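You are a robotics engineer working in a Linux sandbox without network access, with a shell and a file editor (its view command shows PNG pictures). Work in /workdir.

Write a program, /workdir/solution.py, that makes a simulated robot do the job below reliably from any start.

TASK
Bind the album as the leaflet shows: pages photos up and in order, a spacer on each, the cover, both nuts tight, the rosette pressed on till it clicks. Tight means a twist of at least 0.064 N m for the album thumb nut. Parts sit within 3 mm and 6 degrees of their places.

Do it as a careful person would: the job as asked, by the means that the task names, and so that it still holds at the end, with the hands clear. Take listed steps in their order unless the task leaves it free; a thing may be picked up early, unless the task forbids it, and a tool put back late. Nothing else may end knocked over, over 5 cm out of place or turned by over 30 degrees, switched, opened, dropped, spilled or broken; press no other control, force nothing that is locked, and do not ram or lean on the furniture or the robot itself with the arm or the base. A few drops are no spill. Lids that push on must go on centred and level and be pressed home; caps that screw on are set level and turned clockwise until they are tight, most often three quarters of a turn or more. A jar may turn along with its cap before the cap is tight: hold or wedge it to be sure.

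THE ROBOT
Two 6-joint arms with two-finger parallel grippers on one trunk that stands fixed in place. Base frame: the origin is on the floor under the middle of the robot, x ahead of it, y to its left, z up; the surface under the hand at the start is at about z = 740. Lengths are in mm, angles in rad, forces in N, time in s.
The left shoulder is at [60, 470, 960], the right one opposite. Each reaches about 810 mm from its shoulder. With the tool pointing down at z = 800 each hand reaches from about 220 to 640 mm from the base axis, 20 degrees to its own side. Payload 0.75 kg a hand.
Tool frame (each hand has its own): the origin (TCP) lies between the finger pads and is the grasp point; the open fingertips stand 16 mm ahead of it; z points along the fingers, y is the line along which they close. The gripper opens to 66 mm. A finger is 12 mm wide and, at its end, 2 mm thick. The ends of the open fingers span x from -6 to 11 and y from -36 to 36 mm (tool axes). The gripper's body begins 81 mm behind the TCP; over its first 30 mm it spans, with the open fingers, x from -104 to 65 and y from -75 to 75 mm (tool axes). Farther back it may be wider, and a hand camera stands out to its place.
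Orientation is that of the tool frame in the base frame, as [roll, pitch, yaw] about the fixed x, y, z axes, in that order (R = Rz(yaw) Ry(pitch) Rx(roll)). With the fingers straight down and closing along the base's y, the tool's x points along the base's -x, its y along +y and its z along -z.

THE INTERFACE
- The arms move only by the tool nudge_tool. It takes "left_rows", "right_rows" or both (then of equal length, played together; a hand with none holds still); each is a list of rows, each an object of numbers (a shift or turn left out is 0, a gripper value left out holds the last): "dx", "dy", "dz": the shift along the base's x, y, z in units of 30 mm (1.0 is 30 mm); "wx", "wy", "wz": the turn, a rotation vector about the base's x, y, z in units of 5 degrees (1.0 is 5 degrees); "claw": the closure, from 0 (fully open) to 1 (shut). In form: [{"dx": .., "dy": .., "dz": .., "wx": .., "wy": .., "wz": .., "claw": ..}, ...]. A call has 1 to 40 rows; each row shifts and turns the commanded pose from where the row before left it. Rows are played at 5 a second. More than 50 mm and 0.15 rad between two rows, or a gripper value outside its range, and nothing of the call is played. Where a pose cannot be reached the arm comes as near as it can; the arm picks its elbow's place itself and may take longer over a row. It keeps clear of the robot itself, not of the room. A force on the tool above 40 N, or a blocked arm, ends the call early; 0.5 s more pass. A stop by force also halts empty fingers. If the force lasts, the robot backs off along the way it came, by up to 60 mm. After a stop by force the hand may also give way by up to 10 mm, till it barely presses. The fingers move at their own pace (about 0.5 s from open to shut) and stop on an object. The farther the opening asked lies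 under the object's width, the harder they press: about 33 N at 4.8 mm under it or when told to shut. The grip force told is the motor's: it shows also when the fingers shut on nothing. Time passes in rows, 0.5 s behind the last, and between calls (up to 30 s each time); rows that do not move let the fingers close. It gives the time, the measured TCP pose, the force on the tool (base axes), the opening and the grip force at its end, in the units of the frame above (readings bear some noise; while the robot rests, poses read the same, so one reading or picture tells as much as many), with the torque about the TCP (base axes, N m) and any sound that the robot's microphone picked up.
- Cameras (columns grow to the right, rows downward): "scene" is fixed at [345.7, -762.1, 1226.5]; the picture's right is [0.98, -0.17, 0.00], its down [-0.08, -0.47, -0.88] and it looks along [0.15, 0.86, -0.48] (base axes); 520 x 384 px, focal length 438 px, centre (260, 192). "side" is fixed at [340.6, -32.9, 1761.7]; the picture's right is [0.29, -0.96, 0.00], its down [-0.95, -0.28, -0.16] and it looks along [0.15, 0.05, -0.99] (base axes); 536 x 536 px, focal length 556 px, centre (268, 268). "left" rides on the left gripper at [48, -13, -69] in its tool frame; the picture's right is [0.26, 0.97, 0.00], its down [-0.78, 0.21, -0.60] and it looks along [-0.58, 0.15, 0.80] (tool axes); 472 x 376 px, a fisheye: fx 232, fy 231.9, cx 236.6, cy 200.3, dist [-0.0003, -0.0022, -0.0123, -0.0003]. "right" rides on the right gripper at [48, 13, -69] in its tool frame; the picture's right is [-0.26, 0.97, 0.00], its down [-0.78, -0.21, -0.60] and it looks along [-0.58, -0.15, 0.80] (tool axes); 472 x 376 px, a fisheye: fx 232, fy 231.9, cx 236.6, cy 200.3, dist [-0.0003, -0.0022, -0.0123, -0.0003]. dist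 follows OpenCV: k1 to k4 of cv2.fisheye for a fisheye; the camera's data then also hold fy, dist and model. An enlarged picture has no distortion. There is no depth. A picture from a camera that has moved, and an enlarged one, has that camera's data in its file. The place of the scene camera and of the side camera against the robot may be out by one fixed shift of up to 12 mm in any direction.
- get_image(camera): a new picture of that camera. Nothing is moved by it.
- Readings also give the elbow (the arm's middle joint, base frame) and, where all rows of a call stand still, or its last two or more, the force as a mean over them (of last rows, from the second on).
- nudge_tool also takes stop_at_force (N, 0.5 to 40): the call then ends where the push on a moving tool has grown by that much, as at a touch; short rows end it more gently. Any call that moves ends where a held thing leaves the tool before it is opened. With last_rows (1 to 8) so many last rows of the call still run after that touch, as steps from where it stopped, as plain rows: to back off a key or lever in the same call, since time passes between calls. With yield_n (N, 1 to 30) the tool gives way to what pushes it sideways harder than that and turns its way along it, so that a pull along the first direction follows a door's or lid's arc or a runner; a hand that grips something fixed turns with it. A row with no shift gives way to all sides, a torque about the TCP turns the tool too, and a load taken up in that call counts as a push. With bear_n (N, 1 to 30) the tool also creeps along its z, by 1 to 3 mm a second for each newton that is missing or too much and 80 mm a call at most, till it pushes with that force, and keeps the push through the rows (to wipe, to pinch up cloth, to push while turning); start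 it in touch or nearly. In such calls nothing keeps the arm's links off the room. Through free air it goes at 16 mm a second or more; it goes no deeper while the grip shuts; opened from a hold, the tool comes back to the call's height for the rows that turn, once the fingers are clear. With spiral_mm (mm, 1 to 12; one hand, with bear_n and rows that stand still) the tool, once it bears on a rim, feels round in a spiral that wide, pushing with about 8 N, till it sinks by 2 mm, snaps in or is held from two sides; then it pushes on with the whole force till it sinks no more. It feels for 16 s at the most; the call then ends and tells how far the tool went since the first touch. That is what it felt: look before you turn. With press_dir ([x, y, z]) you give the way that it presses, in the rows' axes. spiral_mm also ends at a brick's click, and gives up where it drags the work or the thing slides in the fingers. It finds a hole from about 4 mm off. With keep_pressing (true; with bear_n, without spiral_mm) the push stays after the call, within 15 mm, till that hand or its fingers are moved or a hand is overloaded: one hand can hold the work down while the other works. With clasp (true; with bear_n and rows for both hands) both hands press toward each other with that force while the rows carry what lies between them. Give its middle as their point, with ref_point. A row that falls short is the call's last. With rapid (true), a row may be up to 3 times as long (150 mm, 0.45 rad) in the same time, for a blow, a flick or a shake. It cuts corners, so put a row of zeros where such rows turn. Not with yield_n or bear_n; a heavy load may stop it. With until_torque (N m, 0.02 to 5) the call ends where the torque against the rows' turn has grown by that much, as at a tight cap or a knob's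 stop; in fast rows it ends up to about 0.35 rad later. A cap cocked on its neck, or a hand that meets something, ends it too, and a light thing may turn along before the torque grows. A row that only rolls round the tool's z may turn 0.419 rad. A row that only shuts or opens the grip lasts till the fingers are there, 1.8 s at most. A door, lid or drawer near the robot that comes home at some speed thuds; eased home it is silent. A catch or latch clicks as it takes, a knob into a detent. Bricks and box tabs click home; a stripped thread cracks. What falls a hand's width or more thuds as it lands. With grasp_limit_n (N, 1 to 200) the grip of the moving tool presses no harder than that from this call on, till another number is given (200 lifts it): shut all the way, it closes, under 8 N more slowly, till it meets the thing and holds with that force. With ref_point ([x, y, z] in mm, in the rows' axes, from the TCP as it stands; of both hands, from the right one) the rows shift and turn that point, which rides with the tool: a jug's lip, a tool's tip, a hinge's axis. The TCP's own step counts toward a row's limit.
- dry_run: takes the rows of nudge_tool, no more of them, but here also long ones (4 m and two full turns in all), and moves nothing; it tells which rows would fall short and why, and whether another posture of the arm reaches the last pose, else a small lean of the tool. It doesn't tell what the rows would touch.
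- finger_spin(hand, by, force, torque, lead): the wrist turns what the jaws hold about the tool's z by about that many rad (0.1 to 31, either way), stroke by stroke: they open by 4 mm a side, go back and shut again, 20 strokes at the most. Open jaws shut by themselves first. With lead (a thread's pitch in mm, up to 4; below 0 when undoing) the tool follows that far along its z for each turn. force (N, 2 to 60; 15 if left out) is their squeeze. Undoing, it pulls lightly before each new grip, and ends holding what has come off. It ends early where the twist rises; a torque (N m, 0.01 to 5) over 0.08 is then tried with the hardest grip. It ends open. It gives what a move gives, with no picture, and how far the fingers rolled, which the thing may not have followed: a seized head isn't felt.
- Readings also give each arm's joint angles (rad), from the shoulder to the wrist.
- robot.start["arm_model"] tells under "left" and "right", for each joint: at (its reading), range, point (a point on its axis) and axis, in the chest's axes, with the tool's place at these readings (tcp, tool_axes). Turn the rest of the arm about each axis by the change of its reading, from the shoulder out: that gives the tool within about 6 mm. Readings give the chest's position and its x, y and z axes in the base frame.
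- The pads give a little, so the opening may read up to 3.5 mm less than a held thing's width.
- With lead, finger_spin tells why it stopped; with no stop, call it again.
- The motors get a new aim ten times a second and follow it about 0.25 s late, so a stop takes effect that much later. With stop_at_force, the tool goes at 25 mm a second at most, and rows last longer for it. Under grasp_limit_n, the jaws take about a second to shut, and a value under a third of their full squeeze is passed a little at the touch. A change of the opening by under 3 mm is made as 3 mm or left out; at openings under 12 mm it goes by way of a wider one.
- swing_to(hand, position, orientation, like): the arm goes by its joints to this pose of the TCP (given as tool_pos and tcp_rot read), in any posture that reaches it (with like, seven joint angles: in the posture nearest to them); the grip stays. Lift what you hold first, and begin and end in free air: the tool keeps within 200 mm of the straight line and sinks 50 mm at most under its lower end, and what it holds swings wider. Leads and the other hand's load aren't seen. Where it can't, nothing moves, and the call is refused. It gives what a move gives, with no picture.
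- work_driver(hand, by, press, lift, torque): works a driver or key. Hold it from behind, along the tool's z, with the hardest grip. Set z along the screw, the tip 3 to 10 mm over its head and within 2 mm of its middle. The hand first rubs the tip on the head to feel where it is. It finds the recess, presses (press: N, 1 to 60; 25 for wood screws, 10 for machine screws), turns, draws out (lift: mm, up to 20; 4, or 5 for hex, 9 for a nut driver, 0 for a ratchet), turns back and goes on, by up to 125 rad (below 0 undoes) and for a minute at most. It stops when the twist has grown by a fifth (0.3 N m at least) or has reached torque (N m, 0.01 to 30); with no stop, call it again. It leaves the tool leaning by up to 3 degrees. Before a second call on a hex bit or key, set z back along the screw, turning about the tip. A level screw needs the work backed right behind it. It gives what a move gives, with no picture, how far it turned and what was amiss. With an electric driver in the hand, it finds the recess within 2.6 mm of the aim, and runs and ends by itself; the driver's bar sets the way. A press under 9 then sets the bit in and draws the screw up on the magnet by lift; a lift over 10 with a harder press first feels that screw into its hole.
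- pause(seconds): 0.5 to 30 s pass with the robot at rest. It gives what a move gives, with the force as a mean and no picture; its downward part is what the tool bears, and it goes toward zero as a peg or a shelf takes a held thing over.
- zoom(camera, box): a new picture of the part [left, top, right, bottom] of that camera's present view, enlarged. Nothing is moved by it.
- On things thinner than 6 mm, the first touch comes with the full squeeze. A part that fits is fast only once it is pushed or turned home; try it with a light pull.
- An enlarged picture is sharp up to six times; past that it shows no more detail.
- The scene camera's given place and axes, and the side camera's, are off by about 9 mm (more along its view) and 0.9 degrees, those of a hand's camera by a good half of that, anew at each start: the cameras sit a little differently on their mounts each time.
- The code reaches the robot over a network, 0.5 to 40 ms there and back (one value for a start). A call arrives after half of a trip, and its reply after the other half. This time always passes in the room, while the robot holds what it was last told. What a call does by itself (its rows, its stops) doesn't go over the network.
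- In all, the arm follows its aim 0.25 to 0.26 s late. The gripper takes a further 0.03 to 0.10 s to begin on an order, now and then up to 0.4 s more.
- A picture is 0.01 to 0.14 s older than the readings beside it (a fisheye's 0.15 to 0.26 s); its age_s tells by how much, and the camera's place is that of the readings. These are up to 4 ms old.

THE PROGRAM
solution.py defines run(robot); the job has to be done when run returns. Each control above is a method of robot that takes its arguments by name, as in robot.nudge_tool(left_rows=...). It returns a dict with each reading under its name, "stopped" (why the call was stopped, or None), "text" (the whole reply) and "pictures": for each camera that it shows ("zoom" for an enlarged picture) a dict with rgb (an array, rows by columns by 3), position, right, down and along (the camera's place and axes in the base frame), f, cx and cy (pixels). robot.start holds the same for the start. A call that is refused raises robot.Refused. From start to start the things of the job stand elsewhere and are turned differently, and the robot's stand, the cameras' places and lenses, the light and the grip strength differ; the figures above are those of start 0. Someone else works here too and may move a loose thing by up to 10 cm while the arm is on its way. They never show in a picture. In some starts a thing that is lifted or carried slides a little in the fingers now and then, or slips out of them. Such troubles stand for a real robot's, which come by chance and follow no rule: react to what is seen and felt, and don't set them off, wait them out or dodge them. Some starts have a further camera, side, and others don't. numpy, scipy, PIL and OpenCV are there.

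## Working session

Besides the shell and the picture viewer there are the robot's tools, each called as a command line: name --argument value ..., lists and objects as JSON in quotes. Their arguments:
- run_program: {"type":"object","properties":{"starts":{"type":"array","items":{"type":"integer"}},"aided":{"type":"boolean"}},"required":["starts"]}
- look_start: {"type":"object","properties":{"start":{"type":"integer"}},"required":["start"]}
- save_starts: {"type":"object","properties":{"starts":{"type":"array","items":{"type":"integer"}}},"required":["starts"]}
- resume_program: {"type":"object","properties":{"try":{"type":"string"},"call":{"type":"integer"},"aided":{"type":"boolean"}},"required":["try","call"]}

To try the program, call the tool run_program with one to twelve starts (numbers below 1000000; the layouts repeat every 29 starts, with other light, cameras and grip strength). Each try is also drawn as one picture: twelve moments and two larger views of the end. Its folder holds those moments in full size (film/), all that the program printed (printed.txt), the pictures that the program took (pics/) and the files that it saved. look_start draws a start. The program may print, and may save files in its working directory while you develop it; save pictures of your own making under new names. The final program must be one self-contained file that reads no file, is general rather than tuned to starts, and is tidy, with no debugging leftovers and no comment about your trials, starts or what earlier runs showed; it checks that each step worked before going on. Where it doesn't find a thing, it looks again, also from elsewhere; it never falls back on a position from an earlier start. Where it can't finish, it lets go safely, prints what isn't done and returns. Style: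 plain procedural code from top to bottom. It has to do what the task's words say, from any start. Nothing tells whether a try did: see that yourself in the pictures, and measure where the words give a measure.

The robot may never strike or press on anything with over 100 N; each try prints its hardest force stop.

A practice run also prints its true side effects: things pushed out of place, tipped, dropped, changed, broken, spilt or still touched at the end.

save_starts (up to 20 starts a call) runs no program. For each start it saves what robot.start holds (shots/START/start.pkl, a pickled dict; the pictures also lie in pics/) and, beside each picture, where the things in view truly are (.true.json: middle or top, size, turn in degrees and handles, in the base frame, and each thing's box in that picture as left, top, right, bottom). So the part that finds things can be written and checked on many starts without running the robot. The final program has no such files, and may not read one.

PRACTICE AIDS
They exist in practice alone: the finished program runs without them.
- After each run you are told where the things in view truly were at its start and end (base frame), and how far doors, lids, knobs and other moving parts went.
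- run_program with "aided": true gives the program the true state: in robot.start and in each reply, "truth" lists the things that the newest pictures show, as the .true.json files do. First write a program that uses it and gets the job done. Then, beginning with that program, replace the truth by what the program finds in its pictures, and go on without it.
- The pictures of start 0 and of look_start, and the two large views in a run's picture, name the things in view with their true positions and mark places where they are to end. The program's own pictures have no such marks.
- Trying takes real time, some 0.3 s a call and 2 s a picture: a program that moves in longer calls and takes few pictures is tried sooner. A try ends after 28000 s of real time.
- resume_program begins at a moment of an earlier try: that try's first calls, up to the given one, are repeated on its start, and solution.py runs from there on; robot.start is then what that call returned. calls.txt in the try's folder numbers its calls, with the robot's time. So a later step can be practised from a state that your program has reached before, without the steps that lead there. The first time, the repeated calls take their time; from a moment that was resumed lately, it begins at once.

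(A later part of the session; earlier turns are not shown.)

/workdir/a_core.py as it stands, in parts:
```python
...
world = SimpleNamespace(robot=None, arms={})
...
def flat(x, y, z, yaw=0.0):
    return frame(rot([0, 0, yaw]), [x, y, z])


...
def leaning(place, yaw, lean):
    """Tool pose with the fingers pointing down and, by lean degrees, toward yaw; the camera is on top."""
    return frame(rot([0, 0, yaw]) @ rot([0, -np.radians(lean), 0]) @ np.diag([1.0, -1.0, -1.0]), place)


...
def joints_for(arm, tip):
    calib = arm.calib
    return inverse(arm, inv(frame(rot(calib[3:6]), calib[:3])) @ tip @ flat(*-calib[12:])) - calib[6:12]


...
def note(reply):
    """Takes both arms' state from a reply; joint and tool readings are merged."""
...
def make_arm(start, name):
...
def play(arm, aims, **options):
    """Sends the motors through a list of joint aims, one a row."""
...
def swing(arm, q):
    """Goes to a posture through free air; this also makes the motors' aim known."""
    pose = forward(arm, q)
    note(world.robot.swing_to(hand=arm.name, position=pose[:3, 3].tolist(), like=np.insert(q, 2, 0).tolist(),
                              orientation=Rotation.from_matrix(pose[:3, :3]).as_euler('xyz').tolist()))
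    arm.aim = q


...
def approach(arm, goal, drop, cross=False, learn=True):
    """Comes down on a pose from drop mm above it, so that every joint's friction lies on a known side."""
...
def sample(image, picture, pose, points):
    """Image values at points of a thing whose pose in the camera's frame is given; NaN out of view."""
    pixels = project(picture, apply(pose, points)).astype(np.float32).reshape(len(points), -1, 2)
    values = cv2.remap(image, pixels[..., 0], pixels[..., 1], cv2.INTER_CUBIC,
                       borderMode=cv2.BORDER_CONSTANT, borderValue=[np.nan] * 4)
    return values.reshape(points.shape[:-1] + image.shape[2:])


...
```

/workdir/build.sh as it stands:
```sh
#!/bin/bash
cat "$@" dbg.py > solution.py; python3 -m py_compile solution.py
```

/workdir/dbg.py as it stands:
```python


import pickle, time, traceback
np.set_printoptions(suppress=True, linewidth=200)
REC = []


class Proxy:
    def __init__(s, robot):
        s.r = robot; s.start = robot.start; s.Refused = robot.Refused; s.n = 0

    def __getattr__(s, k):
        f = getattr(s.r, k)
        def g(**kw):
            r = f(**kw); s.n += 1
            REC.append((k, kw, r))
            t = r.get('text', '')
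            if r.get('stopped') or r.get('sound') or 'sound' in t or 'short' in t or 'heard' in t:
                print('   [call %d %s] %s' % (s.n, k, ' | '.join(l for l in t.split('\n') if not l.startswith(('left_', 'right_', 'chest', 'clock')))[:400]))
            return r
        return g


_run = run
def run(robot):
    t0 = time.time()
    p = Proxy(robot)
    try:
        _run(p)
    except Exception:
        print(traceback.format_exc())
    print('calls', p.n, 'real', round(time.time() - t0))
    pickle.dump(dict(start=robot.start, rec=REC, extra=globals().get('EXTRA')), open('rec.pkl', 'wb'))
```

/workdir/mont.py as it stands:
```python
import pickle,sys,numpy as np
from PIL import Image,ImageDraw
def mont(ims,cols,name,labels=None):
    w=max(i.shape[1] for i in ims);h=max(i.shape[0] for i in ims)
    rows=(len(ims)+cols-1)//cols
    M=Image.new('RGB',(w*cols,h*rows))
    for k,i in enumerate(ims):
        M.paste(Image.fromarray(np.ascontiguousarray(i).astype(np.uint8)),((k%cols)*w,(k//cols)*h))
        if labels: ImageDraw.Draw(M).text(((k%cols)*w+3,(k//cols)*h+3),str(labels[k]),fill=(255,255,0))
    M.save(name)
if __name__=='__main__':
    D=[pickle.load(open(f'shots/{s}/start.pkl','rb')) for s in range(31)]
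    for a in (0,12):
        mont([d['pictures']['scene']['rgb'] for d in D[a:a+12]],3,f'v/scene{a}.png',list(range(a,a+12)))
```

run_program --starts '[2]' --aided true

```text
start 2: the program ran to its end; ended at 116 s after 51 calls; force stops 0; side effects: none; picture: runs/010_start2/film.png
truly, at the start (base frame, mm): red album page middle [635.0, 245.0, 755.0], turned -90.0 degrees; spacer strip middle [480.0, -150.0, 754.0], turned -90.0 degrees; cream album page middle [480.0, 155.0, 755.0], turned -90.0 degrees; spacer strip middle [480.0, -198.0, 754.0], turned -90.0 degrees; green album page middle [480.0, 335.0, 755.0], turned -90.0 degrees; spacer strip middle [480.0, -246.0, 754.0], turned -90.0 degrees; pink album page middle [635.0, 155.0, 755.0], turned -90.0 degrees; spacer strip middle [480.0, -294.0, 754.0], turned -90.0 degrees; blue album page middle [480.0, 245.0, 755.0], turned -90.0 degrees; spacer strip middle [480.0, -342.0, 754.0], turned -90.0 degrees; album front cover middle [635.0, -155.0, 757.0], turned -90.0 degrees; album thumb nut middle [468.0, -64.0, 752.0], turned 36.0 degrees; album thumb nut middle [604.0, -360.0, 752.0], turned 33.0 degrees; red rosette middle [687.0, -302.0, 752.0], turned 116.0 degrees; album back cover middle [505.0, 0.0, 765.0], turned -90.0 degrees; brown project board middle [560.0, 0.0, 746.0], turned -90.0 degrees
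truly, at the end (base frame, mm): red album page middle [635.0, 245.0, 755.0], turned -90.0 degrees; spacer strip middle [480.0, -150.0, 754.0], turned -90.0 degrees; cream album page middle [480.0, 155.0, 755.0], turned -90.0 degrees; spacer strip middle [480.0, -198.0, 754.0], turned -90.0 degrees; green album page middle [480.0, 335.0, 755.0], turned -90.0 degrees; spacer strip middle [480.0, -246.0, 754.0], turned -90.0 degrees; pink album page middle [635.0, 155.0, 755.0], turned -90.0 degrees; spacer strip middle [480.0, -294.0, 754.0], turned -90.0 degrees; blue album page middle [480.0, 245.0, 755.0], turned -90.0 degrees; spacer strip middle [480.0, -342.0, 754.0], turned -90.0 degrees; album front cover middle [635.0, -155.0, 757.0], turned -90.0 degrees; album thumb nut middle [468.0, -64.0, 752.0], turned 36.0 degrees; album thumb nut middle [604.0, -360.0, 752.0], turned 33.0 degrees; red rosette middle [687.0, -302.0, 752.0], turned 116.0 degrees; album back cover middle [505.0, 0.0, 765.0], turned -90.0 degrees; brown project board middle [560.0, 0.0, 746.0], turned -90.0 degrees
same ease mean [-1.9  5.6  8.4  4.3 -0.9  1.6 -1.2  2.6 -6.8  7.5 11.1  3.9] 
   std [0.96 2.   7.1  1.73 4.44 3.15 0.92 0.64 2.02 3.17 1.75 1.88]
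ease mean [-1.7  1.9 11.   3.7 -0.1  1.5 -1.4  2.9 -5.4  7.7 10.2  3.8] 
   std [0.95 2.29 3.03 2.54 2.07 2.63 0.41 0.57 1.23 3.13 2.6  1.38]
3mm mean [-0.4  3.9  7.   1.8  3.3  2.9 -1.5  2.5 -5.2  8.9  8.9  4.9] 
   std [1.03 2.93 4.79 2.76 2.99 3.13 0.44 0.71 1.63 2.93 3.55 0.85]
5mm mean [-0.9  8.4  0.8  4.3 10.8 -2.3 -1.6  3.1 -6.4 14.8 12.8  5.4] 
   std [1.13 3.02 5.45 2.81 3.58 2.75 0.52 0.67 1.31 2.79 3.15 0.76]
fast mean [-0.7  7.6 -3.3  4.5 12.4 -3.9 -1.2  2.4 -4.6 12.9 10.8  4.7] 
   std [0.98 3.75 6.31 2.73 4.21 3.82 0.7  0.41 1.61 2.75 2.85 1.55]
calls 51 real 58
```

```bash
cd /workdir && python3 - <<'E'
import pickle,numpy as np
np.set_printoptions(suppress=True,linewidth=200,precision=1)
D=pickle.load(open('runs/010_start2/rec.pkl','rb'))
for n,E in D['extra'][:4]: print(n);print(E)
print(D['rec'][3][2]['text']);print(D['rec'][3][1]);print([round(r[2]['clock'],2) for r in D['rec'][:12]])
E
head -8 runs/010_start2/calls.txt | cut -c1-600
```

```text
same ease
[[ -0.5   3.9  26.5   1.4  -8.4   7.9  -3.4   4.3 -11.5  13.4  15.2   3.3]
 [ -3.2   7.8   7.8   3.2  -3.9   0.8  -0.3   2.8  -7.8   7.5  10.    2.8]
 [ -1.6   6.3   7.7   5.   -1.1   3.9  -1.4   2.4  -7.1   5.8  11.6   5.6]
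 [ -0.6   4.2  14.8   2.9  -7.4   4.3  -2.    2.1  -7.8   5.9  10.3   1.3]
 [ -3.4   3.9   2.8   8.1  -0.1  -0.9  -0.1   1.9  -4.1   1.4  10.2   4.6]
 [ -1.7   2.3   9.9   3.1  -1.5   2.6  -1.1   2.5  -5.2   5.8   8.8   3.9]
 [ -1.1   8.3   1.5   4.8   6.1   2.7  -1.3   2.4  -6.5   8.7  11.8   7.6]
 [ -1.8   8.2   4.4   4.7   3.8  -1.1  -1.2   2.9  -7.3  11.3  12.5   4.1]
 [ -2.7   4.5   2.7   4.9   3.2  -1.   -0.3   2.4  -4.4   6.2   9.2   4.7]
 [ -2.3   6.1   6.2   5.3   0.1  -3.3  -0.9   2.6  -6.5   9.1  11.3   0.9]]
ease
[[-2.1  6.2 10.2  6.   2.9 -2.6 -1.9  3.7 -8.2 13.8 15.3  2.9]
 [-2.9  1.8 10.5  3.4 -1.8  0.6 -0.6  3.  -5.   6.5  9.1  3.3]
 [-1.6  1.4  9.7  1.7 -1.3  4.9 -0.8  2.4 -4.3  4.4  7.2  5.6]
 [-2.8  0.9  8.5  8.2 -0.4 -2.9 -1.   2.4 -4.2  4.4 11.7  2.2]
 [ 0.   3.1  7.   0.   2.   1.1 -1.3  2.1 -4.5  9.2  6.5  1.9]
 [-2.5 -0.6 17.8  4.1 -2.8  1.3 -1.6  3.8 -6.1  9.  12.   3.3]
 [-1.6  4.7  9.   4.9 -1.   2.  -1.5  2.5 -6.5  6.6 11.3  4. ]
 [-0.3  1.8 12.8 -0.4  0.5  2.8 -1.7  3.  -5.6 11.1  8.1  2.8]
 [-1.  -2.2 14.5  3.4 -2.4  5.8 -1.7  2.4 -3.9  3.2  8.8  5.5]
 [-1.7  1.9 10.1  5.3  3.3  1.5 -1.7  3.2 -5.3  8.7 12.3  6. ]]
3mm
[[ 0.5 -2.  19.3 -0.5 -3.6  7.8 -2.5  2.8 -5.3  7.4  8.1  4.2]
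 [-1.3  1.5  8.   4.1  3.1  2.4 -1.3  2.6 -4.2  6.5  9.8  5.9]
 [-2.7  8.7  5.5  6.9  7.6 -4.9 -1.6  4.1 -8.3 16.3 16.5  4.1]
 [ 0.   4.2  4.  -1.6  3.6  4.6 -0.9  2.  -4.1  8.   4.8  5.3]
 [ 0.   5.1  7.2  3.   2.9  1.9 -2.   2.3 -6.2  9.7 10.6  3.8]
 [-0.5  3.1  5.7  1.9  2.8  2.7 -1.2  2.1 -4.3  6.9  7.6  4.7]
 [-0.   2.1  9.3  0.6  1.3  4.8 -1.6  2.3 -4.7  7.4  7.5  4.9]
 [ 1.3  3.4  4.2 -2.8  4.3  5.1 -1.4  1.6 -3.6  8.4  3.7  4.4]
 [ 0.   4.9 -0.2  2.8  7.5  2.7 -1.2  1.7 -3.6  6.7  7.8  6.7]
 [-0.9  7.8  7.1  3.7  3.8  2.  -1.9  3.1 -7.9 12.1 12.8  5.5]]
5mm
[[-0.3 12.6 -2.1  5.8 16.3 -4.4 -2.3  3.6 -8.4 20.4 16.8  6.2]
 [-0.9 12.3 -8.5  7.8 17.3 -7.7 -1.5  2.6 -6.2 16.4 15.1  5. ]
 [ 0.9  6.9 -0.1 -0.6 11.6  2.3 -1.6  2.5 -4.7 13.6  7.8  6.7]
 [-1.6  9.2  0.4  2.7 10.1 -2.2 -1.   3.4 -6.6 15.4 11.5  5.6]
 [-3.5  9.5  5.2  7.4  6.6 -4.6 -1.2  4.3 -8.7 15.6 16.8  4.9]
 [-1.3 10.4 -3.1  7.2 12.9 -4.1 -1.5  2.9 -6.7 14.2 14.9  6. ]
 [-1.3  6.6 -1.4  5.1  8.4 -1.2 -0.9  2.2 -4.5  8.6 10.3  5.8]
 [-1.1  3.7 11.1  4.5  6.9 -1.4 -2.4  4.  -6.9 15.7 14.7  4.5]
 [-0.   9.5 -1.6  0.3 10.2  0.2 -1.1  2.5 -5.9 14.2  8.6  5.4]
 [ 0.   3.4  7.9  2.6  7.5 -0.2 -2.2  3.1 -5.5 13.7 11.4  4.2]]
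clock: 10.0
left_tool_pos: [495.0, 2.2, 830.6]
left_tcp_rot: [-3.134, -0.564, 0.002]
left_force: [-2.5, 4.5, 2.3]
left_torque: [-0.12, 0.0, -0.07]
left_opening: 65.9
left_grasp_force: 0.1
left_joint angles: [0.96, 0.983, 0.0, 0.85, -0.541, 1.037, -1.962]
left_elbow: [222.0, 238.1, 1077.0]
right_tool_pos: [312.5, -164.9, 1083.1]
right_tcp_rot: [-3.129, -0.007, -3.14]
right_force: [0.6, 0.0, 0.3]
right_torque: [0.02, -0.01, -0.02]
right_opening: 65.9
right_grasp_force: 0.0
right_joint angles: [0.881, 0.14, 0.0, 1.318, -0.002, 1.698, 0.878]
right_elbow: [123.9, -392.0, 1249.1]
left joints allow a turn about the tool's z of: [1.047, -4.887]
chest position: [0.0, 0.1, 960.0]
chest axes: [[1.0, 0.0, 0.0], [0.0, 1.0, 0.0], [0.0, 0.0, 1.0]]
{'left_rows': [{'dx': 0.1497797120951797, 'dy': -0.0418497478982862, 'dz': 0.6932479690478885, 'wx': -0.2969756914586167, 'wy': -0.14092804454028332, 'wz': 0.05770715101017223}, {'dx': 0.1365663425191163, 'dy': -0.02230753991165102, 'dz': 0.6978631354852268, 'wx': -0.29645694015743546, 'wy': -0.14220247735666372, 'wz': 0.05408349965505278}, {'dx': 0.0, 'dy': 0.0, 'dz': 0.0, 'wx': 0.0, 'wy': 0.0, 'wz': 0.0}, {'dx': -0.1365663425191163, 'dy': 0.02230753991165102, 'dz': -0.6978631354852268, 'wx': 0.29645694015743546, 'wy': 0.14220247735666372, 'wz': -0.05408349965505278}, {'dx': -0.07326495023866451, 'dy': 0.01847574030569253, 'dz': -0.3472490244266813, 'wx': 0.1484276879904346, 'wy': 0.07061536006780472, 'wz': -0.028405898997144657}, {'dx': -0.045522355709969514, 'dy': 0.013435892930811615, 'dz': -0.2077555175614786, 'wx': 0.08911344207507339, 'wy': 0.04222563701662902, 'wz': -0.017475108712856065}, {'dx': -0.021640843724420242, 'dy': 0.006874237032844613, 'dz': -0.09679273203268697, 'wx': 0.04159992667716875, 'wy': 0.019670087977803057, 'wz':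 -0.008265134908787782}, {'dx': -0.009351562422125426, 'dy': 0.003063877628937443, 'dz': -0.0414506950270417, 'wx': 0.017831107503103162, 'wy': 0.008423343217503449, 'wz': -0.00356357022774158}, {'dx': 0.0, 'dy': 0.0, 'dz': 0.0, 'wx': 0.0, 'wy': 0.0, 'wz': 0.0}]}
[3.0, 5.3, 7.7, 10.0, 12.3, 14.7, 17.0, 19.4, 21.7, 24.1, 26.4, 28.7]
1 3.0 s swing_to
2 5.3 s nudge_tool
3 7.7 s nudge_tool
4 10.0 s nudge_tool
5 12.3 s nudge_tool
6 14.7 s nudge_tool
7 17.0 s nudge_tool
8 19.4 s nudge_tool
```

```bash
cd /workdir && cat > exp.py <<'E'

EXTRA=[]
def run(robot):
    world.robot=robot
    for n in('left','right'): world.arms[n]=make_arm(robot.start,n)
    note(robot.start)
    arm=world.arms['left'];rng=np.random.default_rng(0)
    G=leaning([505,0,80],0,33);q0=joints_for(arm,G);swing(arm,q0)
    d=np.array([8,35,25,-12,-12,12])/1000
    def centre():
        play(arm,[q0+d*s*(-1)**k for k,s in enumerate(np.linspace(1,0,12)) for _ in(0,1)]+[q0]*3)
    def show(t,r):
        note(r);print(t,((arm.q-q0)*1000).round(1),r['left_force'],r['left_torque'],r['left_tool_pos'],r['left_tcp_rot'])
    centre()
    for k in range(4): show('pause',robot.pause(seconds=1))
    for k in range(8): show('zero',robot.nudge_tool(left_rows=[{}]*5))
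    for k in range(6): show('there and back',robot.nudge_tool(left_rows=[{'dz':.05},{'dz':-.05}]+[{}]*5))
    for k in range(14): show('wy',robot.nudge_tool(left_rows=[{'wy':np.degrees(.001)/5}]+[{}]*5))
    for k in range(14): show('-wy',robot.nudge_tool(left_rows=[{'wy':-np.degrees(.001)/5}]+[{}]*5))
    for k in range(12): show('dz',robot.nudge_tool(left_rows=[{'dz':.2/30}]+[{}]*5))
E
./build.sh a_core.py exp.py
```

```text
(no output)
```

run_program --starts '[2]' --aided true

```text
start 2: the program ran to its end; ended at 3 s after 2 calls; force stops 0; side effects: none; picture: runs/011_start2/film.png
truly, at the start (base frame, mm): red album page middle [635.0, 245.0, 755.0], turned -90.0 degrees; spacer strip middle [480.0, -150.0, 754.0], turned -90.0 degrees; cream album page middle [480.0, 155.0, 755.0], turned -90.0 degrees; spacer strip middle [480.0, -198.0, 754.0], turned -90.0 degrees; green album page middle [480.0, 335.0, 755.0], turned -90.0 degrees; spacer strip middle [480.0, -246.0, 754.0], turned -90.0 degrees; pink album page middle [635.0, 155.0, 755.0], turned -90.0 degrees; spacer strip middle [480.0, -294.0, 754.0], turned -90.0 degrees; blue album page middle [480.0, 245.0, 755.0], turned -90.0 degrees; spacer strip middle [480.0, -342.0, 754.0], turned -90.0 degrees; album front cover middle [635.0, -155.0, 757.0], turned -90.0 degrees; album thumb nut middle [468.0, -64.0, 752.0], turned 36.0 degrees; album thumb nut middle [604.0, -360.0, 752.0], turned 33.0 degrees; red rosette middle [687.0, -302.0, 752.0], turned 116.0 degrees; album back cover middle [505.0, 0.0, 765.0], turned -90.0 degrees; brown project board middle [560.0, 0.0, 746.0], turned -90.0 degrees
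truly, at the end (base frame, mm): red album page middle [635.0, 245.0, 755.0], turned -90.0 degrees; spacer strip middle [480.0, -150.0, 754.0], turned -90.0 degrees; cream album page middle [480.0, 155.0, 755.0], turned -90.0 degrees; spacer strip middle [480.0, -198.0, 754.0], turned -90.0 degrees; green album page middle [480.0, 335.0, 755.0], turned -90.0 degrees; spacer strip middle [480.0, -246.0, 754.0], turned -90.0 degrees; pink album page middle [635.0, 155.0, 755.0], turned -90.0 degrees; spacer strip middle [480.0, -294.0, 754.0], turned -90.0 degrees; blue album page middle [480.0, 245.0, 755.0], turned -90.0 degrees; spacer strip middle [480.0, -342.0, 754.0], turned -90.0 degrees; album front cover middle [635.0, -155.0, 757.0], turned -90.0 degrees; album thumb nut middle [468.0, -64.0, 752.0], turned 36.0 degrees; album thumb nut middle [604.0, -360.0, 752.0], turned 33.0 degrees; red rosette middle [687.0, -302.0, 752.0], turned 116.0 degrees; album back cover middle [505.0, 0.0, 765.0], turned -90.0 degrees; brown project board middle [560.0, 0.0, 746.0], turned -90.0 degrees
Traceback (most recent call last):
  File "solution.py", line 544, in run
    _run(p)
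    ~~~~^^^
  File "solution.py", line 509, in run
    centre()
    ~~~~~~^^
  File "solution.py", line 506, in centre
    play(arm,[q0+d*s*(-1)**k for k,s in enumerate(np.linspace(1,0,12)) for _ in(0,1)]+[q0]*3)
    ~~~~^^^^^^^^^^^^^^^^^^^^^^^^^^^^^^^^^^^^^^^^^^^^^^^^^^^^^^^^^^^^^^^^^^^^^^^^^^^^^^^^^^^^^
  File "solution.py", line 158, in play
    reply = note(world.robot.nudge_tool(**{arm.name + '_rows': rows[first:first + 40]}, **options))
                 ~~~~~~~~~~~~~~~~~~~~~~^^^^^^^^^^^^^^^^^^^^^^^^^^^^^^^^^^^^^^^^^^^^^^^^^^^^^^^^^^^
  File "solution.py", line 530, in g
    r = f(**kw); s.n += 1
Refused: row 3 steps farther than a row can; nothing moved

calls 1 real 2
```

```bash
cd /workdir && cat runs/011_start2/printed.txt
```

```text
Traceback (most recent call last):
  File "solution.py", line 544, in run
    _run(p)
    ~~~~^^^
  File "solution.py", line 509, in run
    centre()
    ~~~~~~^^
  File "solution.py", line 506, in centre
    play(arm,[q0+d*s*(-1)**k for k,s in enumerate(np.linspace(1,0,12)) for _ in(0,1)]+[q0]*3)
    ~~~~^^^^^^^^^^^^^^^^^^^^^^^^^^^^^^^^^^^^^^^^^^^^^^^^^^^^^^^^^^^^^^^^^^^^^^^^^^^^^^^^^^^^^
  File "solution.py", line 158, in play
    reply = note(world.robot.nudge_tool(**{arm.name + '_rows': rows[first:first + 40]}, **options))
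                 ~~~~~~~~~~~~~~~~~~~~~~^^^^^^^^^^^^^^^^^^^^^^^^^^^^^^^^^^^^^^^^^^^^^^^^^^^^^^^^^^^
  File "solution.py", line 530, in g
    r = f(**kw); s.n += 1
Refused: row 3 steps farther than a row can; nothing moved

calls 1 real 2
```

```bash
cd /workdir && sed -i 's/d=np.array(\[8,35,25,-12,-12,12\])/d=np.array([8,25,-20,-12,-12,12])/' exp.py && ./build.sh a_core.py exp.py
```

```text
(no output)
```

run_program --starts '[2]' --aided true

```text
start 2: the program ran to its end; ended at 109 s after 60 calls; force stops 0; side effects: none; picture: runs/012_start2/film.png
truly, at the start (base frame, mm): red album page middle [635.0, 245.0, 755.0], turned -90.0 degrees; spacer strip middle [480.0, -150.0, 754.0], turned -90.0 degrees; cream album page middle [480.0, 155.0, 755.0], turned -90.0 degrees; spacer strip middle [480.0, -198.0, 754.0], turned -90.0 degrees; green album page middle [480.0, 335.0, 755.0], turned -90.0 degrees; spacer strip middle [480.0, -246.0, 754.0], turned -90.0 degrees; pink album page middle [635.0, 155.0, 755.0], turned -90.0 degrees; spacer strip middle [480.0, -294.0, 754.0], turned -90.0 degrees; blue album page middle [480.0, 245.0, 755.0], turned -90.0 degrees; spacer strip middle [480.0, -342.0, 754.0], turned -90.0 degrees; album front cover middle [635.0, -155.0, 757.0], turned -90.0 degrees; album thumb nut middle [468.0, -64.0, 752.0], turned 36.0 degrees; album thumb nut middle [604.0, -360.0, 752.0], turned 33.0 degrees; red rosette middle [687.0, -302.0, 752.0], turned 116.0 degrees; album back cover middle [505.0, 0.0, 765.0], turned -90.0 degrees; brown project board middle [560.0, 0.0, 746.0], turned -90.0 degrees
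truly, at the end (base frame, mm): red album page middle [635.0, 245.0, 755.0], turned -90.0 degrees; spacer strip middle [480.0, -150.0, 754.0], turned -90.0 degrees; cream album page middle [480.0, 155.0, 755.0], turned -90.0 degrees; spacer strip middle [480.0, -198.0, 754.0], turned -90.0 degrees; green album page middle [480.0, 335.0, 755.0], turned -90.0 degrees; spacer strip middle [480.0, -246.0, 754.0], turned -90.0 degrees; pink album page middle [635.0, 155.0, 755.0], turned -90.0 degrees; spacer strip middle [480.0, -294.0, 754.0], turned -90.0 degrees; blue album page middle [480.0, 245.0, 755.0], turned -90.0 degrees; spacer strip middle [480.0, -342.0, 754.0], turned -90.0 degrees; album front cover middle [635.0, -155.0, 757.0], turned -90.0 degrees; album thumb nut middle [468.0, -64.0, 752.0], turned 36.0 degrees; album thumb nut middle [604.0, -360.0, 752.0], turned 33.0 degrees; red rosette middle [687.0, -302.0, 752.0], turned 116.0 degrees; album back cover middle [505.0, 0.0, 765.0], turned -90.0 degrees; brown project board middle [560.0, 0.0, 746.0], turned -90.0 degrees
] [492.7, 3.6, 823.3] [-3.116, -0.548, -0.01]
-wy [-0.8 22.  -3.7 15.3 13.7 -9.7] [2.4, -4.5, 0.7] [0.1, 0.06, 0.04] [492.6, 3.7, 823.1] [-3.116, -0.548, -0.01]
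-wy [-0.9 22.  -3.6 15.3 13.7 -9.7] [2.2, -3.7, 0.6] [0.1, 0.05, 0.04] [492.6, 3.8, 823.0] [-3.116, -0.548, -0.01]
-wy [-0.9 22.  -3.8 15.3 13.7 -9.7] [-4.7, 6.7, 0.6] [-0.07, -0.06, -0.02] [492.7, 3.7, 823.1] [-3.116, -0.548, -0.01]
-wy [-0.9 21.9  3.1 11.6  5.9 -3.3] [6.4, -7.4, 0.3] [0.1, 0.12, 0.1] [492.9, 3.7, 821.5] [-3.117, -0.55, -0.009]
-wy [-1.  21.8  3.1 11.6  5.9 -3.4] [-0.5, -0.2, -0.3] [-0.05, 0.01, -0.01] [492.9, 3.8, 821.5] [-3.117, -0.55, -0.009]
-wy [-0.8 21.5  2.7 11.4  8.3 -3.4] [-5.6, 7.7, 0.1] [-0.1, -0.08, -0.04] [492.8, 4.1, 821.7] [-3.116, -0.55, -0.009]
-wy [-0.9 22.1  1.4 11.5  8.7 -3.6] [3.0, -4.6, 0.0] [0.06, 0.13, 0.1] [492.9, 4.1, 821.8] [-3.116, -0.55, -0.009]
-wy [-0.8 21.5  2.7 11.4  8.3 -3.4] [2.9, -3.7, -0.7] [0.05, 0.09, 0.05] [492.8, 4.1, 821.7] [-3.116, -0.55, -0.009]
-wy [-1.  21.5  3.2 11.4  7.1 -3.4] [3.1, -3.9, 0.6] [0.1, 0.1, 0.06] [492.8, 4.1, 821.7] [-3.116, -0.55, -0.009]
dz [-1.1 21.6  3.3 11.4  7.1 -3.4] [1.3, -3.4, -0.4] [0.08, 0.06, 0.09] [492.8, 4.2, 821.6] [-3.116, -0.55, -0.009]
dz [-1.1 21.6  3.3 11.4  7.1 -3.4] [1.4, -2.9, -0.7] [0.05, 0.04, 0.08] [492.8, 4.2, 821.6] [-3.116, -0.55, -0.009]
dz [-1.3 21.4  0.7 11.6  5.6 -6.1] [0.8, -1.8, 0.9] [0.1, 0.07, 0.08] [493.5, 3.4, 822.6] [-3.119, -0.552, -0.01]
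dz [-1.3 21.4  0.7 11.6  5.6 -6.1] [0.3, -1.0, 0.3] [0.13, 0.09, 0.07] [493.5, 3.4, 822.6] [-3.119, -0.552, -0.01]
dz [-1.3 21.5  0.7 11.6  5.5 -6. ] [1.9, -3.1, -0.7] [0.13, 0.09, 0.09] [493.5, 3.4, 822.5] [-3.119, -0.552, -0.01]
dz [-1.3 21.5  0.7 11.6  5.5 -6. ] [1.2, -3.2, -0.5] [0.07, 0.04, 0.1] [493.5, 3.4, 822.5] [-3.119, -0.552, -0.01]
dz [-1.5 21.6  1.2 11.6  4.3 -6. ] [1.9, -2.7, 0.3] [0.08, 0.08, 0.08] [493.5, 3.4, 822.4] [-3.119, -0.552, -0.01]
dz [-1.3 21.1  2.5 10.5  3.8 -5.4] [0.9, -1.8, -0.3] [0.1, 0.05, 0.08] [493.5, 3.4, 822.4] [-3.119, -0.552, -0.01]
dz [-1.2 20.6  3.  10.3  3.5 -6.2] [1.0, -2.1, -0.1] [0.02, 0.03, 0.02] [493.5, 3.5, 822.5] [-3.119, -0.552, -0.012]
dz [-1.2 20.6  3.1 10.4  3.6 -6.2] [2.3, -2.4, 0.5] [0.04, 0.02, 0.06] [493.4, 3.5, 822.5] [-3.119, -0.552, -0.012]
dz [-1.2 20.6  3.1 10.4  3.6 -6.2] [0.8, -2.1, -0.4] [0.06, -0.02, 0.03] [493.4, 3.5, 822.5] [-3.119, -0.552, -0.012]
dz [-1.2 20.5  3.  10.4  3.6 -6.2] [1.0, -2.0, 0.3] [-0.01, 0.02, 0.02] [493.4, 3.5, 822.6] [-3.119, -0.552, -0.012]
calls 60 real 51
```

```bash
cd /workdir && cut -c1-170 runs/012_start2/printed.txt | head -40
```

```text
pause [ 0.2 23.2 -1.4  5.1  5.6  1. ] [3.7, -6.4, -0.3] [0.1, 0.11, 0.11] [493.7, 2.7, 822.8] [-3.119, -0.557, -0.007]
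pause [ 0.1 23.4 -1.3  5.1  5.6  1. ] [3.3, -4.6, 0.8] [0.1, 0.09, 0.1] [493.7, 2.8, 822.6] [-3.119, -0.557, -0.007]
pause [-0.1 23.6 -1.1  5.1  5.5  1. ] [3.1, -4.0, 0.7] [0.1, 0.07, 0.12] [493.7, 3.1, 822.4] [-3.119, -0.557, -0.007]
pause [-0.1 23.   0.9  4.9  3.6  0.5] [2.6, -3.3, 0.5] [0.06, 0.1, 0.07] [493.6, 3.2, 822.3] [-3.119, -0.557, -0.009]
zero [-0.1 23.2  1.   4.9  3.5  0.6] [1.6, -3.0, 0.5] [0.05, 0.04, 0.08] [493.6, 3.3, 822.1] [-3.119, -0.557, -0.009]
zero [-0.1 23.4  1.   4.5  4.1  0.7] [2.7, -2.1, -0.4] [0.06, 0.1, 0.05] [493.6, 3.3, 822.0] [-3.117, -0.557, -0.009]
zero [-0.1 23.3  1.2  4.5  4.2  0.7] [2.1, -2.8, -0.1] [0.04, 0.09, 0.06] [493.5, 3.4, 822.0] [-3.117, -0.557, -0.009]
zero [-0.1 22.8  2.4  4.5  3.7  0.9] [1.3, -2.3, 0.2] [0.07, 0.06, 0.01] [493.5, 3.4, 821.9] [-3.117, -0.557, -0.009]
zero [-0.2 22.9  2.5  4.4  3.6  0.9] [1.4, -2.0, 0.5] [0.04, 0.07, 0.01] [493.5, 3.5, 821.8] [-3.117, -0.557, -0.009]
zero [-0.3 22.8  2.6  4.4  3.7  0.9] [1.7, -1.7, 0.1] [0.05, 0.06, 0.03] [493.5, 3.6, 821.8] [-3.117, -0.557, -0.009]
zero [-0.3 23.   2.6  4.4  3.6  1. ] [1.1, -1.5, 0.1] [0.02, 0.03, 0.04] [493.5, 3.6, 821.7] [-3.117, -0.557, -0.009]
zero [-0.3 22.3  3.2  4.5  3.6  0.9] [1.0, -1.2, 0.2] [0.05, 0.04, 0.03] [493.5, 3.6, 821.7] [-3.117, -0.557, -0.009]
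there and back [-0.2 22.1  3.   4.1  5.4  0.6] [-3.5, 4.4, 0.3] [-0.03, -0.01, -0.05] [493.5, 3.8, 821.9] [-3.115, -0.557, -0.01]
there and back [-0.2 22.1  3.   4.1  5.4  0.6] [0.1, -2.4, 0.4] [0.08, 0.05, 0.07] [493.5, 3.8, 821.9] [-3.115, -0.557, -0.01]
there and back [-0.2 22.3  4.2  4.1  3.8  0.8] [5.8, -7.4, -0.7] [0.08, 0.12, 0.07] [493.4, 3.8, 821.4] [-3.115, -0.557, -0.01]
there and back [-0.4 22.3  4.7  4.1  2.6  0.9] [0.4, -0.8, -0.2] [0.03, 0.04, 0.03] [493.4, 3.8, 821.4] [-3.115, -0.557, -0.01]
there and back [-0.2 22.2  4.9  3.9  2.3  0.2] [4.5, -7.2, -0.3] [0.07, 0.07, 0.03] [493.3, 3.9, 821.4] [-3.115, -0.557, -0.012]
there and back [-0.4 21.5  6.4  4.6  2.1  0.1] [0.2, -1.8, -1.2] [-0.02, 0.02, -0.03] [493.3, 4.0, 821.4] [-3.115, -0.555, -0.012]
wy [-0.3 21.5  6.2  3.8  2.   0.3] [0.1, -1.6, -0.2] [-0.01, -0.05, -0.01] [493.3, 4.0, 821.5] [-3.115, -0.557, -0.012]
wy [-0.1 21.6  6.3  2.8  2.   0.7] [0.5, -1.7, -0.1] [-0.01, 0.0, -0.02] [493.3, 4.0, 821.5] [-3.115, -0.557, -0.012]
wy [-0.3 21.5  6.2  3.   2.4  1.4] [0.7, -1.0, 0.2] [0.05, 0.04, 0.02] [493.3, 4.0, 821.6] [-3.115, -0.557, -0.01]
wy [-0.3 21.5  6.2  3.   2.4  1.4] [0.7, -1.8, -0.6] [0.01, 0.03, 0.05] [493.3, 4.0, 821.6] [-3.115, -0.557, -0.01]
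wy [-0.3 21.5  6.2  3.   2.4  1.4] [0.2, -1.0, -0.6] [0.04, 0.07, 0.03] [493.3, 4.0, 821.6] [-3.115, -0.557, -0.01]
wy [-0.  21.3  5.8  8.4  5.7 -2.9] [-5.6, 6.5, -0.3] [-0.11, -0.09, -0.1] [492.4, 4.0, 821.2] [-3.114, -0.551, -0.012]
wy [-0.1 21.6  3.9  8.6  6.4 -2.5] [-3.7, 5.6, -0.3] [-0.12, -0.08, -0.08] [492.5, 3.9, 821.5] [-3.116, -0.552, -0.01]
wy [-0.1 21.8  3.2  8.6  6.7 -2.7] [-2.8, 5.5, -0.3] [-0.09, -0.11, -0.08] [492.6, 3.8, 821.7] [-3.116, -0.552, -0.01]
wy [-0.5 21.7  2.8  9.6  6.6 -3.1] [-2.4, 4.9, -0.6] [-0.1, -0.07, -0.07] [492.9, 3.7, 821.8] [-3.116, -0.552, -0.01]
wy [-0.4 21.5  2.8 10.   6.2 -3.8] [-2.8, 3.2, -0.3] [-0.09, -0.09, -0.06] [493.0, 3.6, 822.0] [-3.117, -0.551, -0.011]
wy [-0.7 22.   1.3 10.2  7.  -3.3] [-1.1, 3.5, -0.2] [-0.06, -0.07, -0.01] [493.1, 3.6, 822.1] [-3.117, -0.551, -0.009]
wy [-0.6 21.9  1.2 10.2  7.  -3.3] [-1.6, 2.2, -1.0] [-0.02, -0.02, -0.04] [493.1, 3.5, 822.2] [-3.117, -0.551, -0.009]
wy [-0.4 21.7  0.7 13.8 10.  -4.7] [-4.7, 6.5, -0.3] [-0.13, -0.12, -0.11] [492.5, 3.6, 822.0] [-3.117, -0.548, -0.009]
wy [-0.4 22.2 -0.7 13.8 10.5 -5. ] [-3.5, 5.4, 0.1] [-0.09, -0.07, -0.1] [492.6, 3.5, 822.2] [-3.117, -0.548, -0.009]
-wy [-0.5 22.  -0.8 14.  11.  -4.3] [-3.3, 5.0, -0.2] [-0.09, -0.08, -0.11] [492.6, 3.5, 822.4] [-3.117, -0.548, -0.007]
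-wy [-0.7 21.8 -3.9 15.3 13.8 -9.7] [-4.9, 6.6, 0.4] [-0.05, -0.08, -0.08] [492.6, 3.5, 823.3] [-3.116, -0.548, -0.01]
-wy [-0.6 22.3 -5.8 15.5 15.6 -9.6] [-4.7, 6.7, 0.2] [-0.05, -0.09, -0.03] [492.7, 3.4, 823.5] [-3.116, -0.548, -0.009]
-wy [-0.7 22.3 -5.7 15.4 15.6 -9.6] [4.0, -5.5, -0.7] [0.11, 0.06, 0.05] [492.7, 3.5, 823.4] [-3.116, -0.548, -0.009]
-wy [-0.9 21.8 -3.9 15.3 13.8 -9.7] [2.5, -5.7, -0.2] [0.09, 0.04, 0.08] [492.7, 3.6, 823.3] [-3.116, -0.548, -0.01]
-wy [-0.8 22.  -3.7 15.3 13.7 -9.7] [2.4, -4.5, 0.7] [0.1, 0.06, 0.04] [492.6, 3.7, 823.1] [-3.116, -0.548, -0.01]
-wy [-0.9 22.  -3.6 15.3 13.7 -9.7] [2.2, -3.7, 0.6] [0.1, 0.05, 0.04] [492.6, 3.8, 823.0] [-3.116, -0.548, -0.01]
-wy [-0.9 22.  -3.8 15.3 13.7 -9.7] [-4.7, 6.7, 0.6] [-0.07, -0.06, -0.02] [492.7, 3.7, 823.1] [-3.116, -0.548, -0.01]
```

```bash
cd /workdir
python3 - <<'E'
import pickle,numpy as np
from mont import *
D=pickle.load(open('runs/009_start2/rec.pkl','rb'))
X=D['extra'];mont([x[2].picture['rgb'] for x in X if x[0]!='pink'],4,'v/a.png',[x[0] for x in X if x[0]!='pink'])
E
```

```text
(no output)
```

View /workdir/v/a.png

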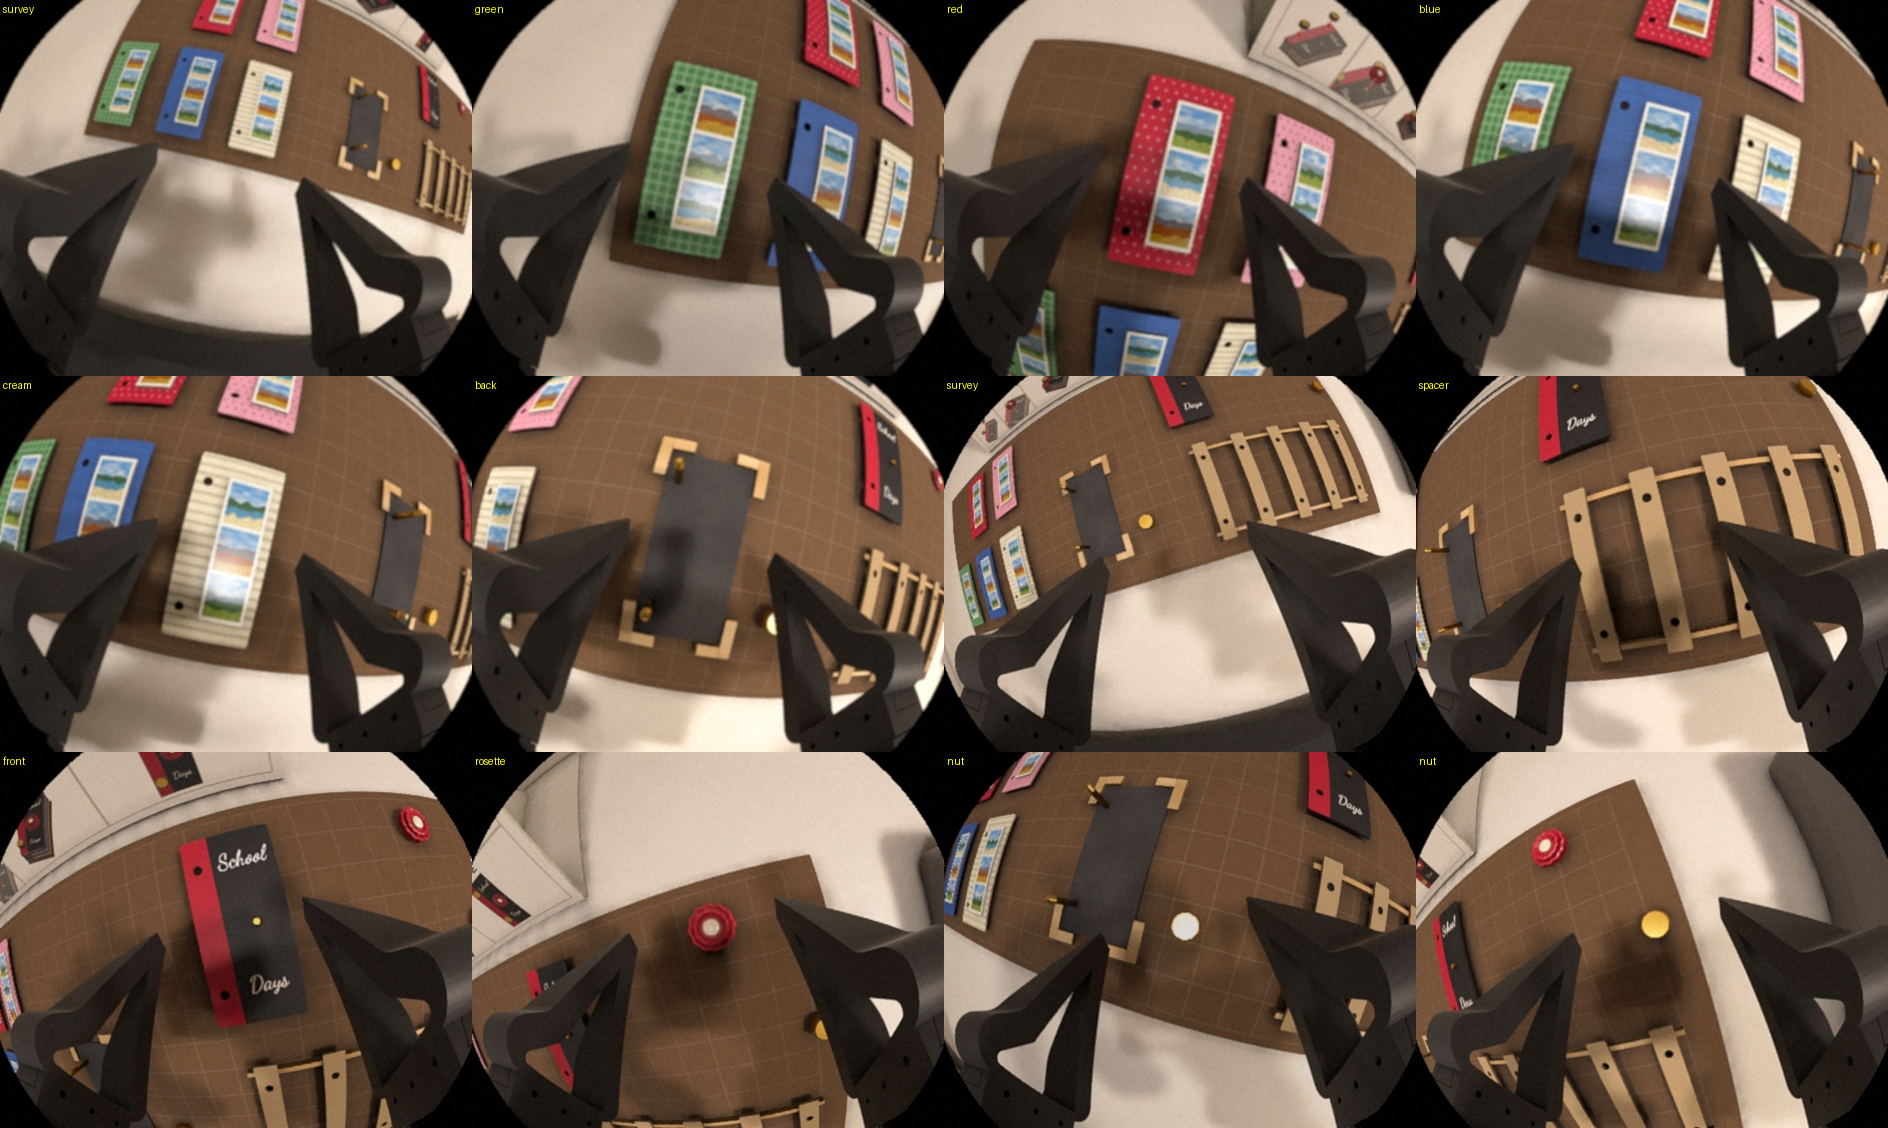

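```bash
cd /workdir && cat > vv.py <<'E'
from a_core import *
from mont import *
np.set_printoptions(suppress=True,linewidth=200,precision=2)
def rect(v,pose,hx,hy,res=.25,ticks=True):
    xs=np.arange(hx,-hx-1e-6,-res);ys=np.arange(hy,-hy-1e-6,-res)
    P=np.stack(np.broadcast_arrays(xs[:,None],ys[None,:],0.),-1)
    I=np.nan_to_num(sample(v.rgb,v.picture,v.board@pose,P)).clip(0,255).astype(np.uint8)
    if ticks:
        for x in range(-int(hx)//10*10,int(hx)+1,10):
            for y in range(-int(hy)//10*10,int(hy)+1,10):
                cv2.circle(I,(int((hy-y)/res),int((hx-x)/res)),1,(0,255,255) if x or y else (255,0,255),-1)
    return I
E
python3 - <<'E'
from vv import *
D=pickle.load(open('runs/009_start2/rec.pkl','rb'))
Z=dict(green=9,red=9,cream=9,back=3,spacer=10,front=10)
ims=[rect(x[2],flat(x[3][0],x[3][1],Z[x[0]]),75,38,.2) for x in D['extra'] if x[0] in('red','cream','back','spacer','front')]
mont(ims,5,'v/a.png')
E
```

```text
(no output)
```

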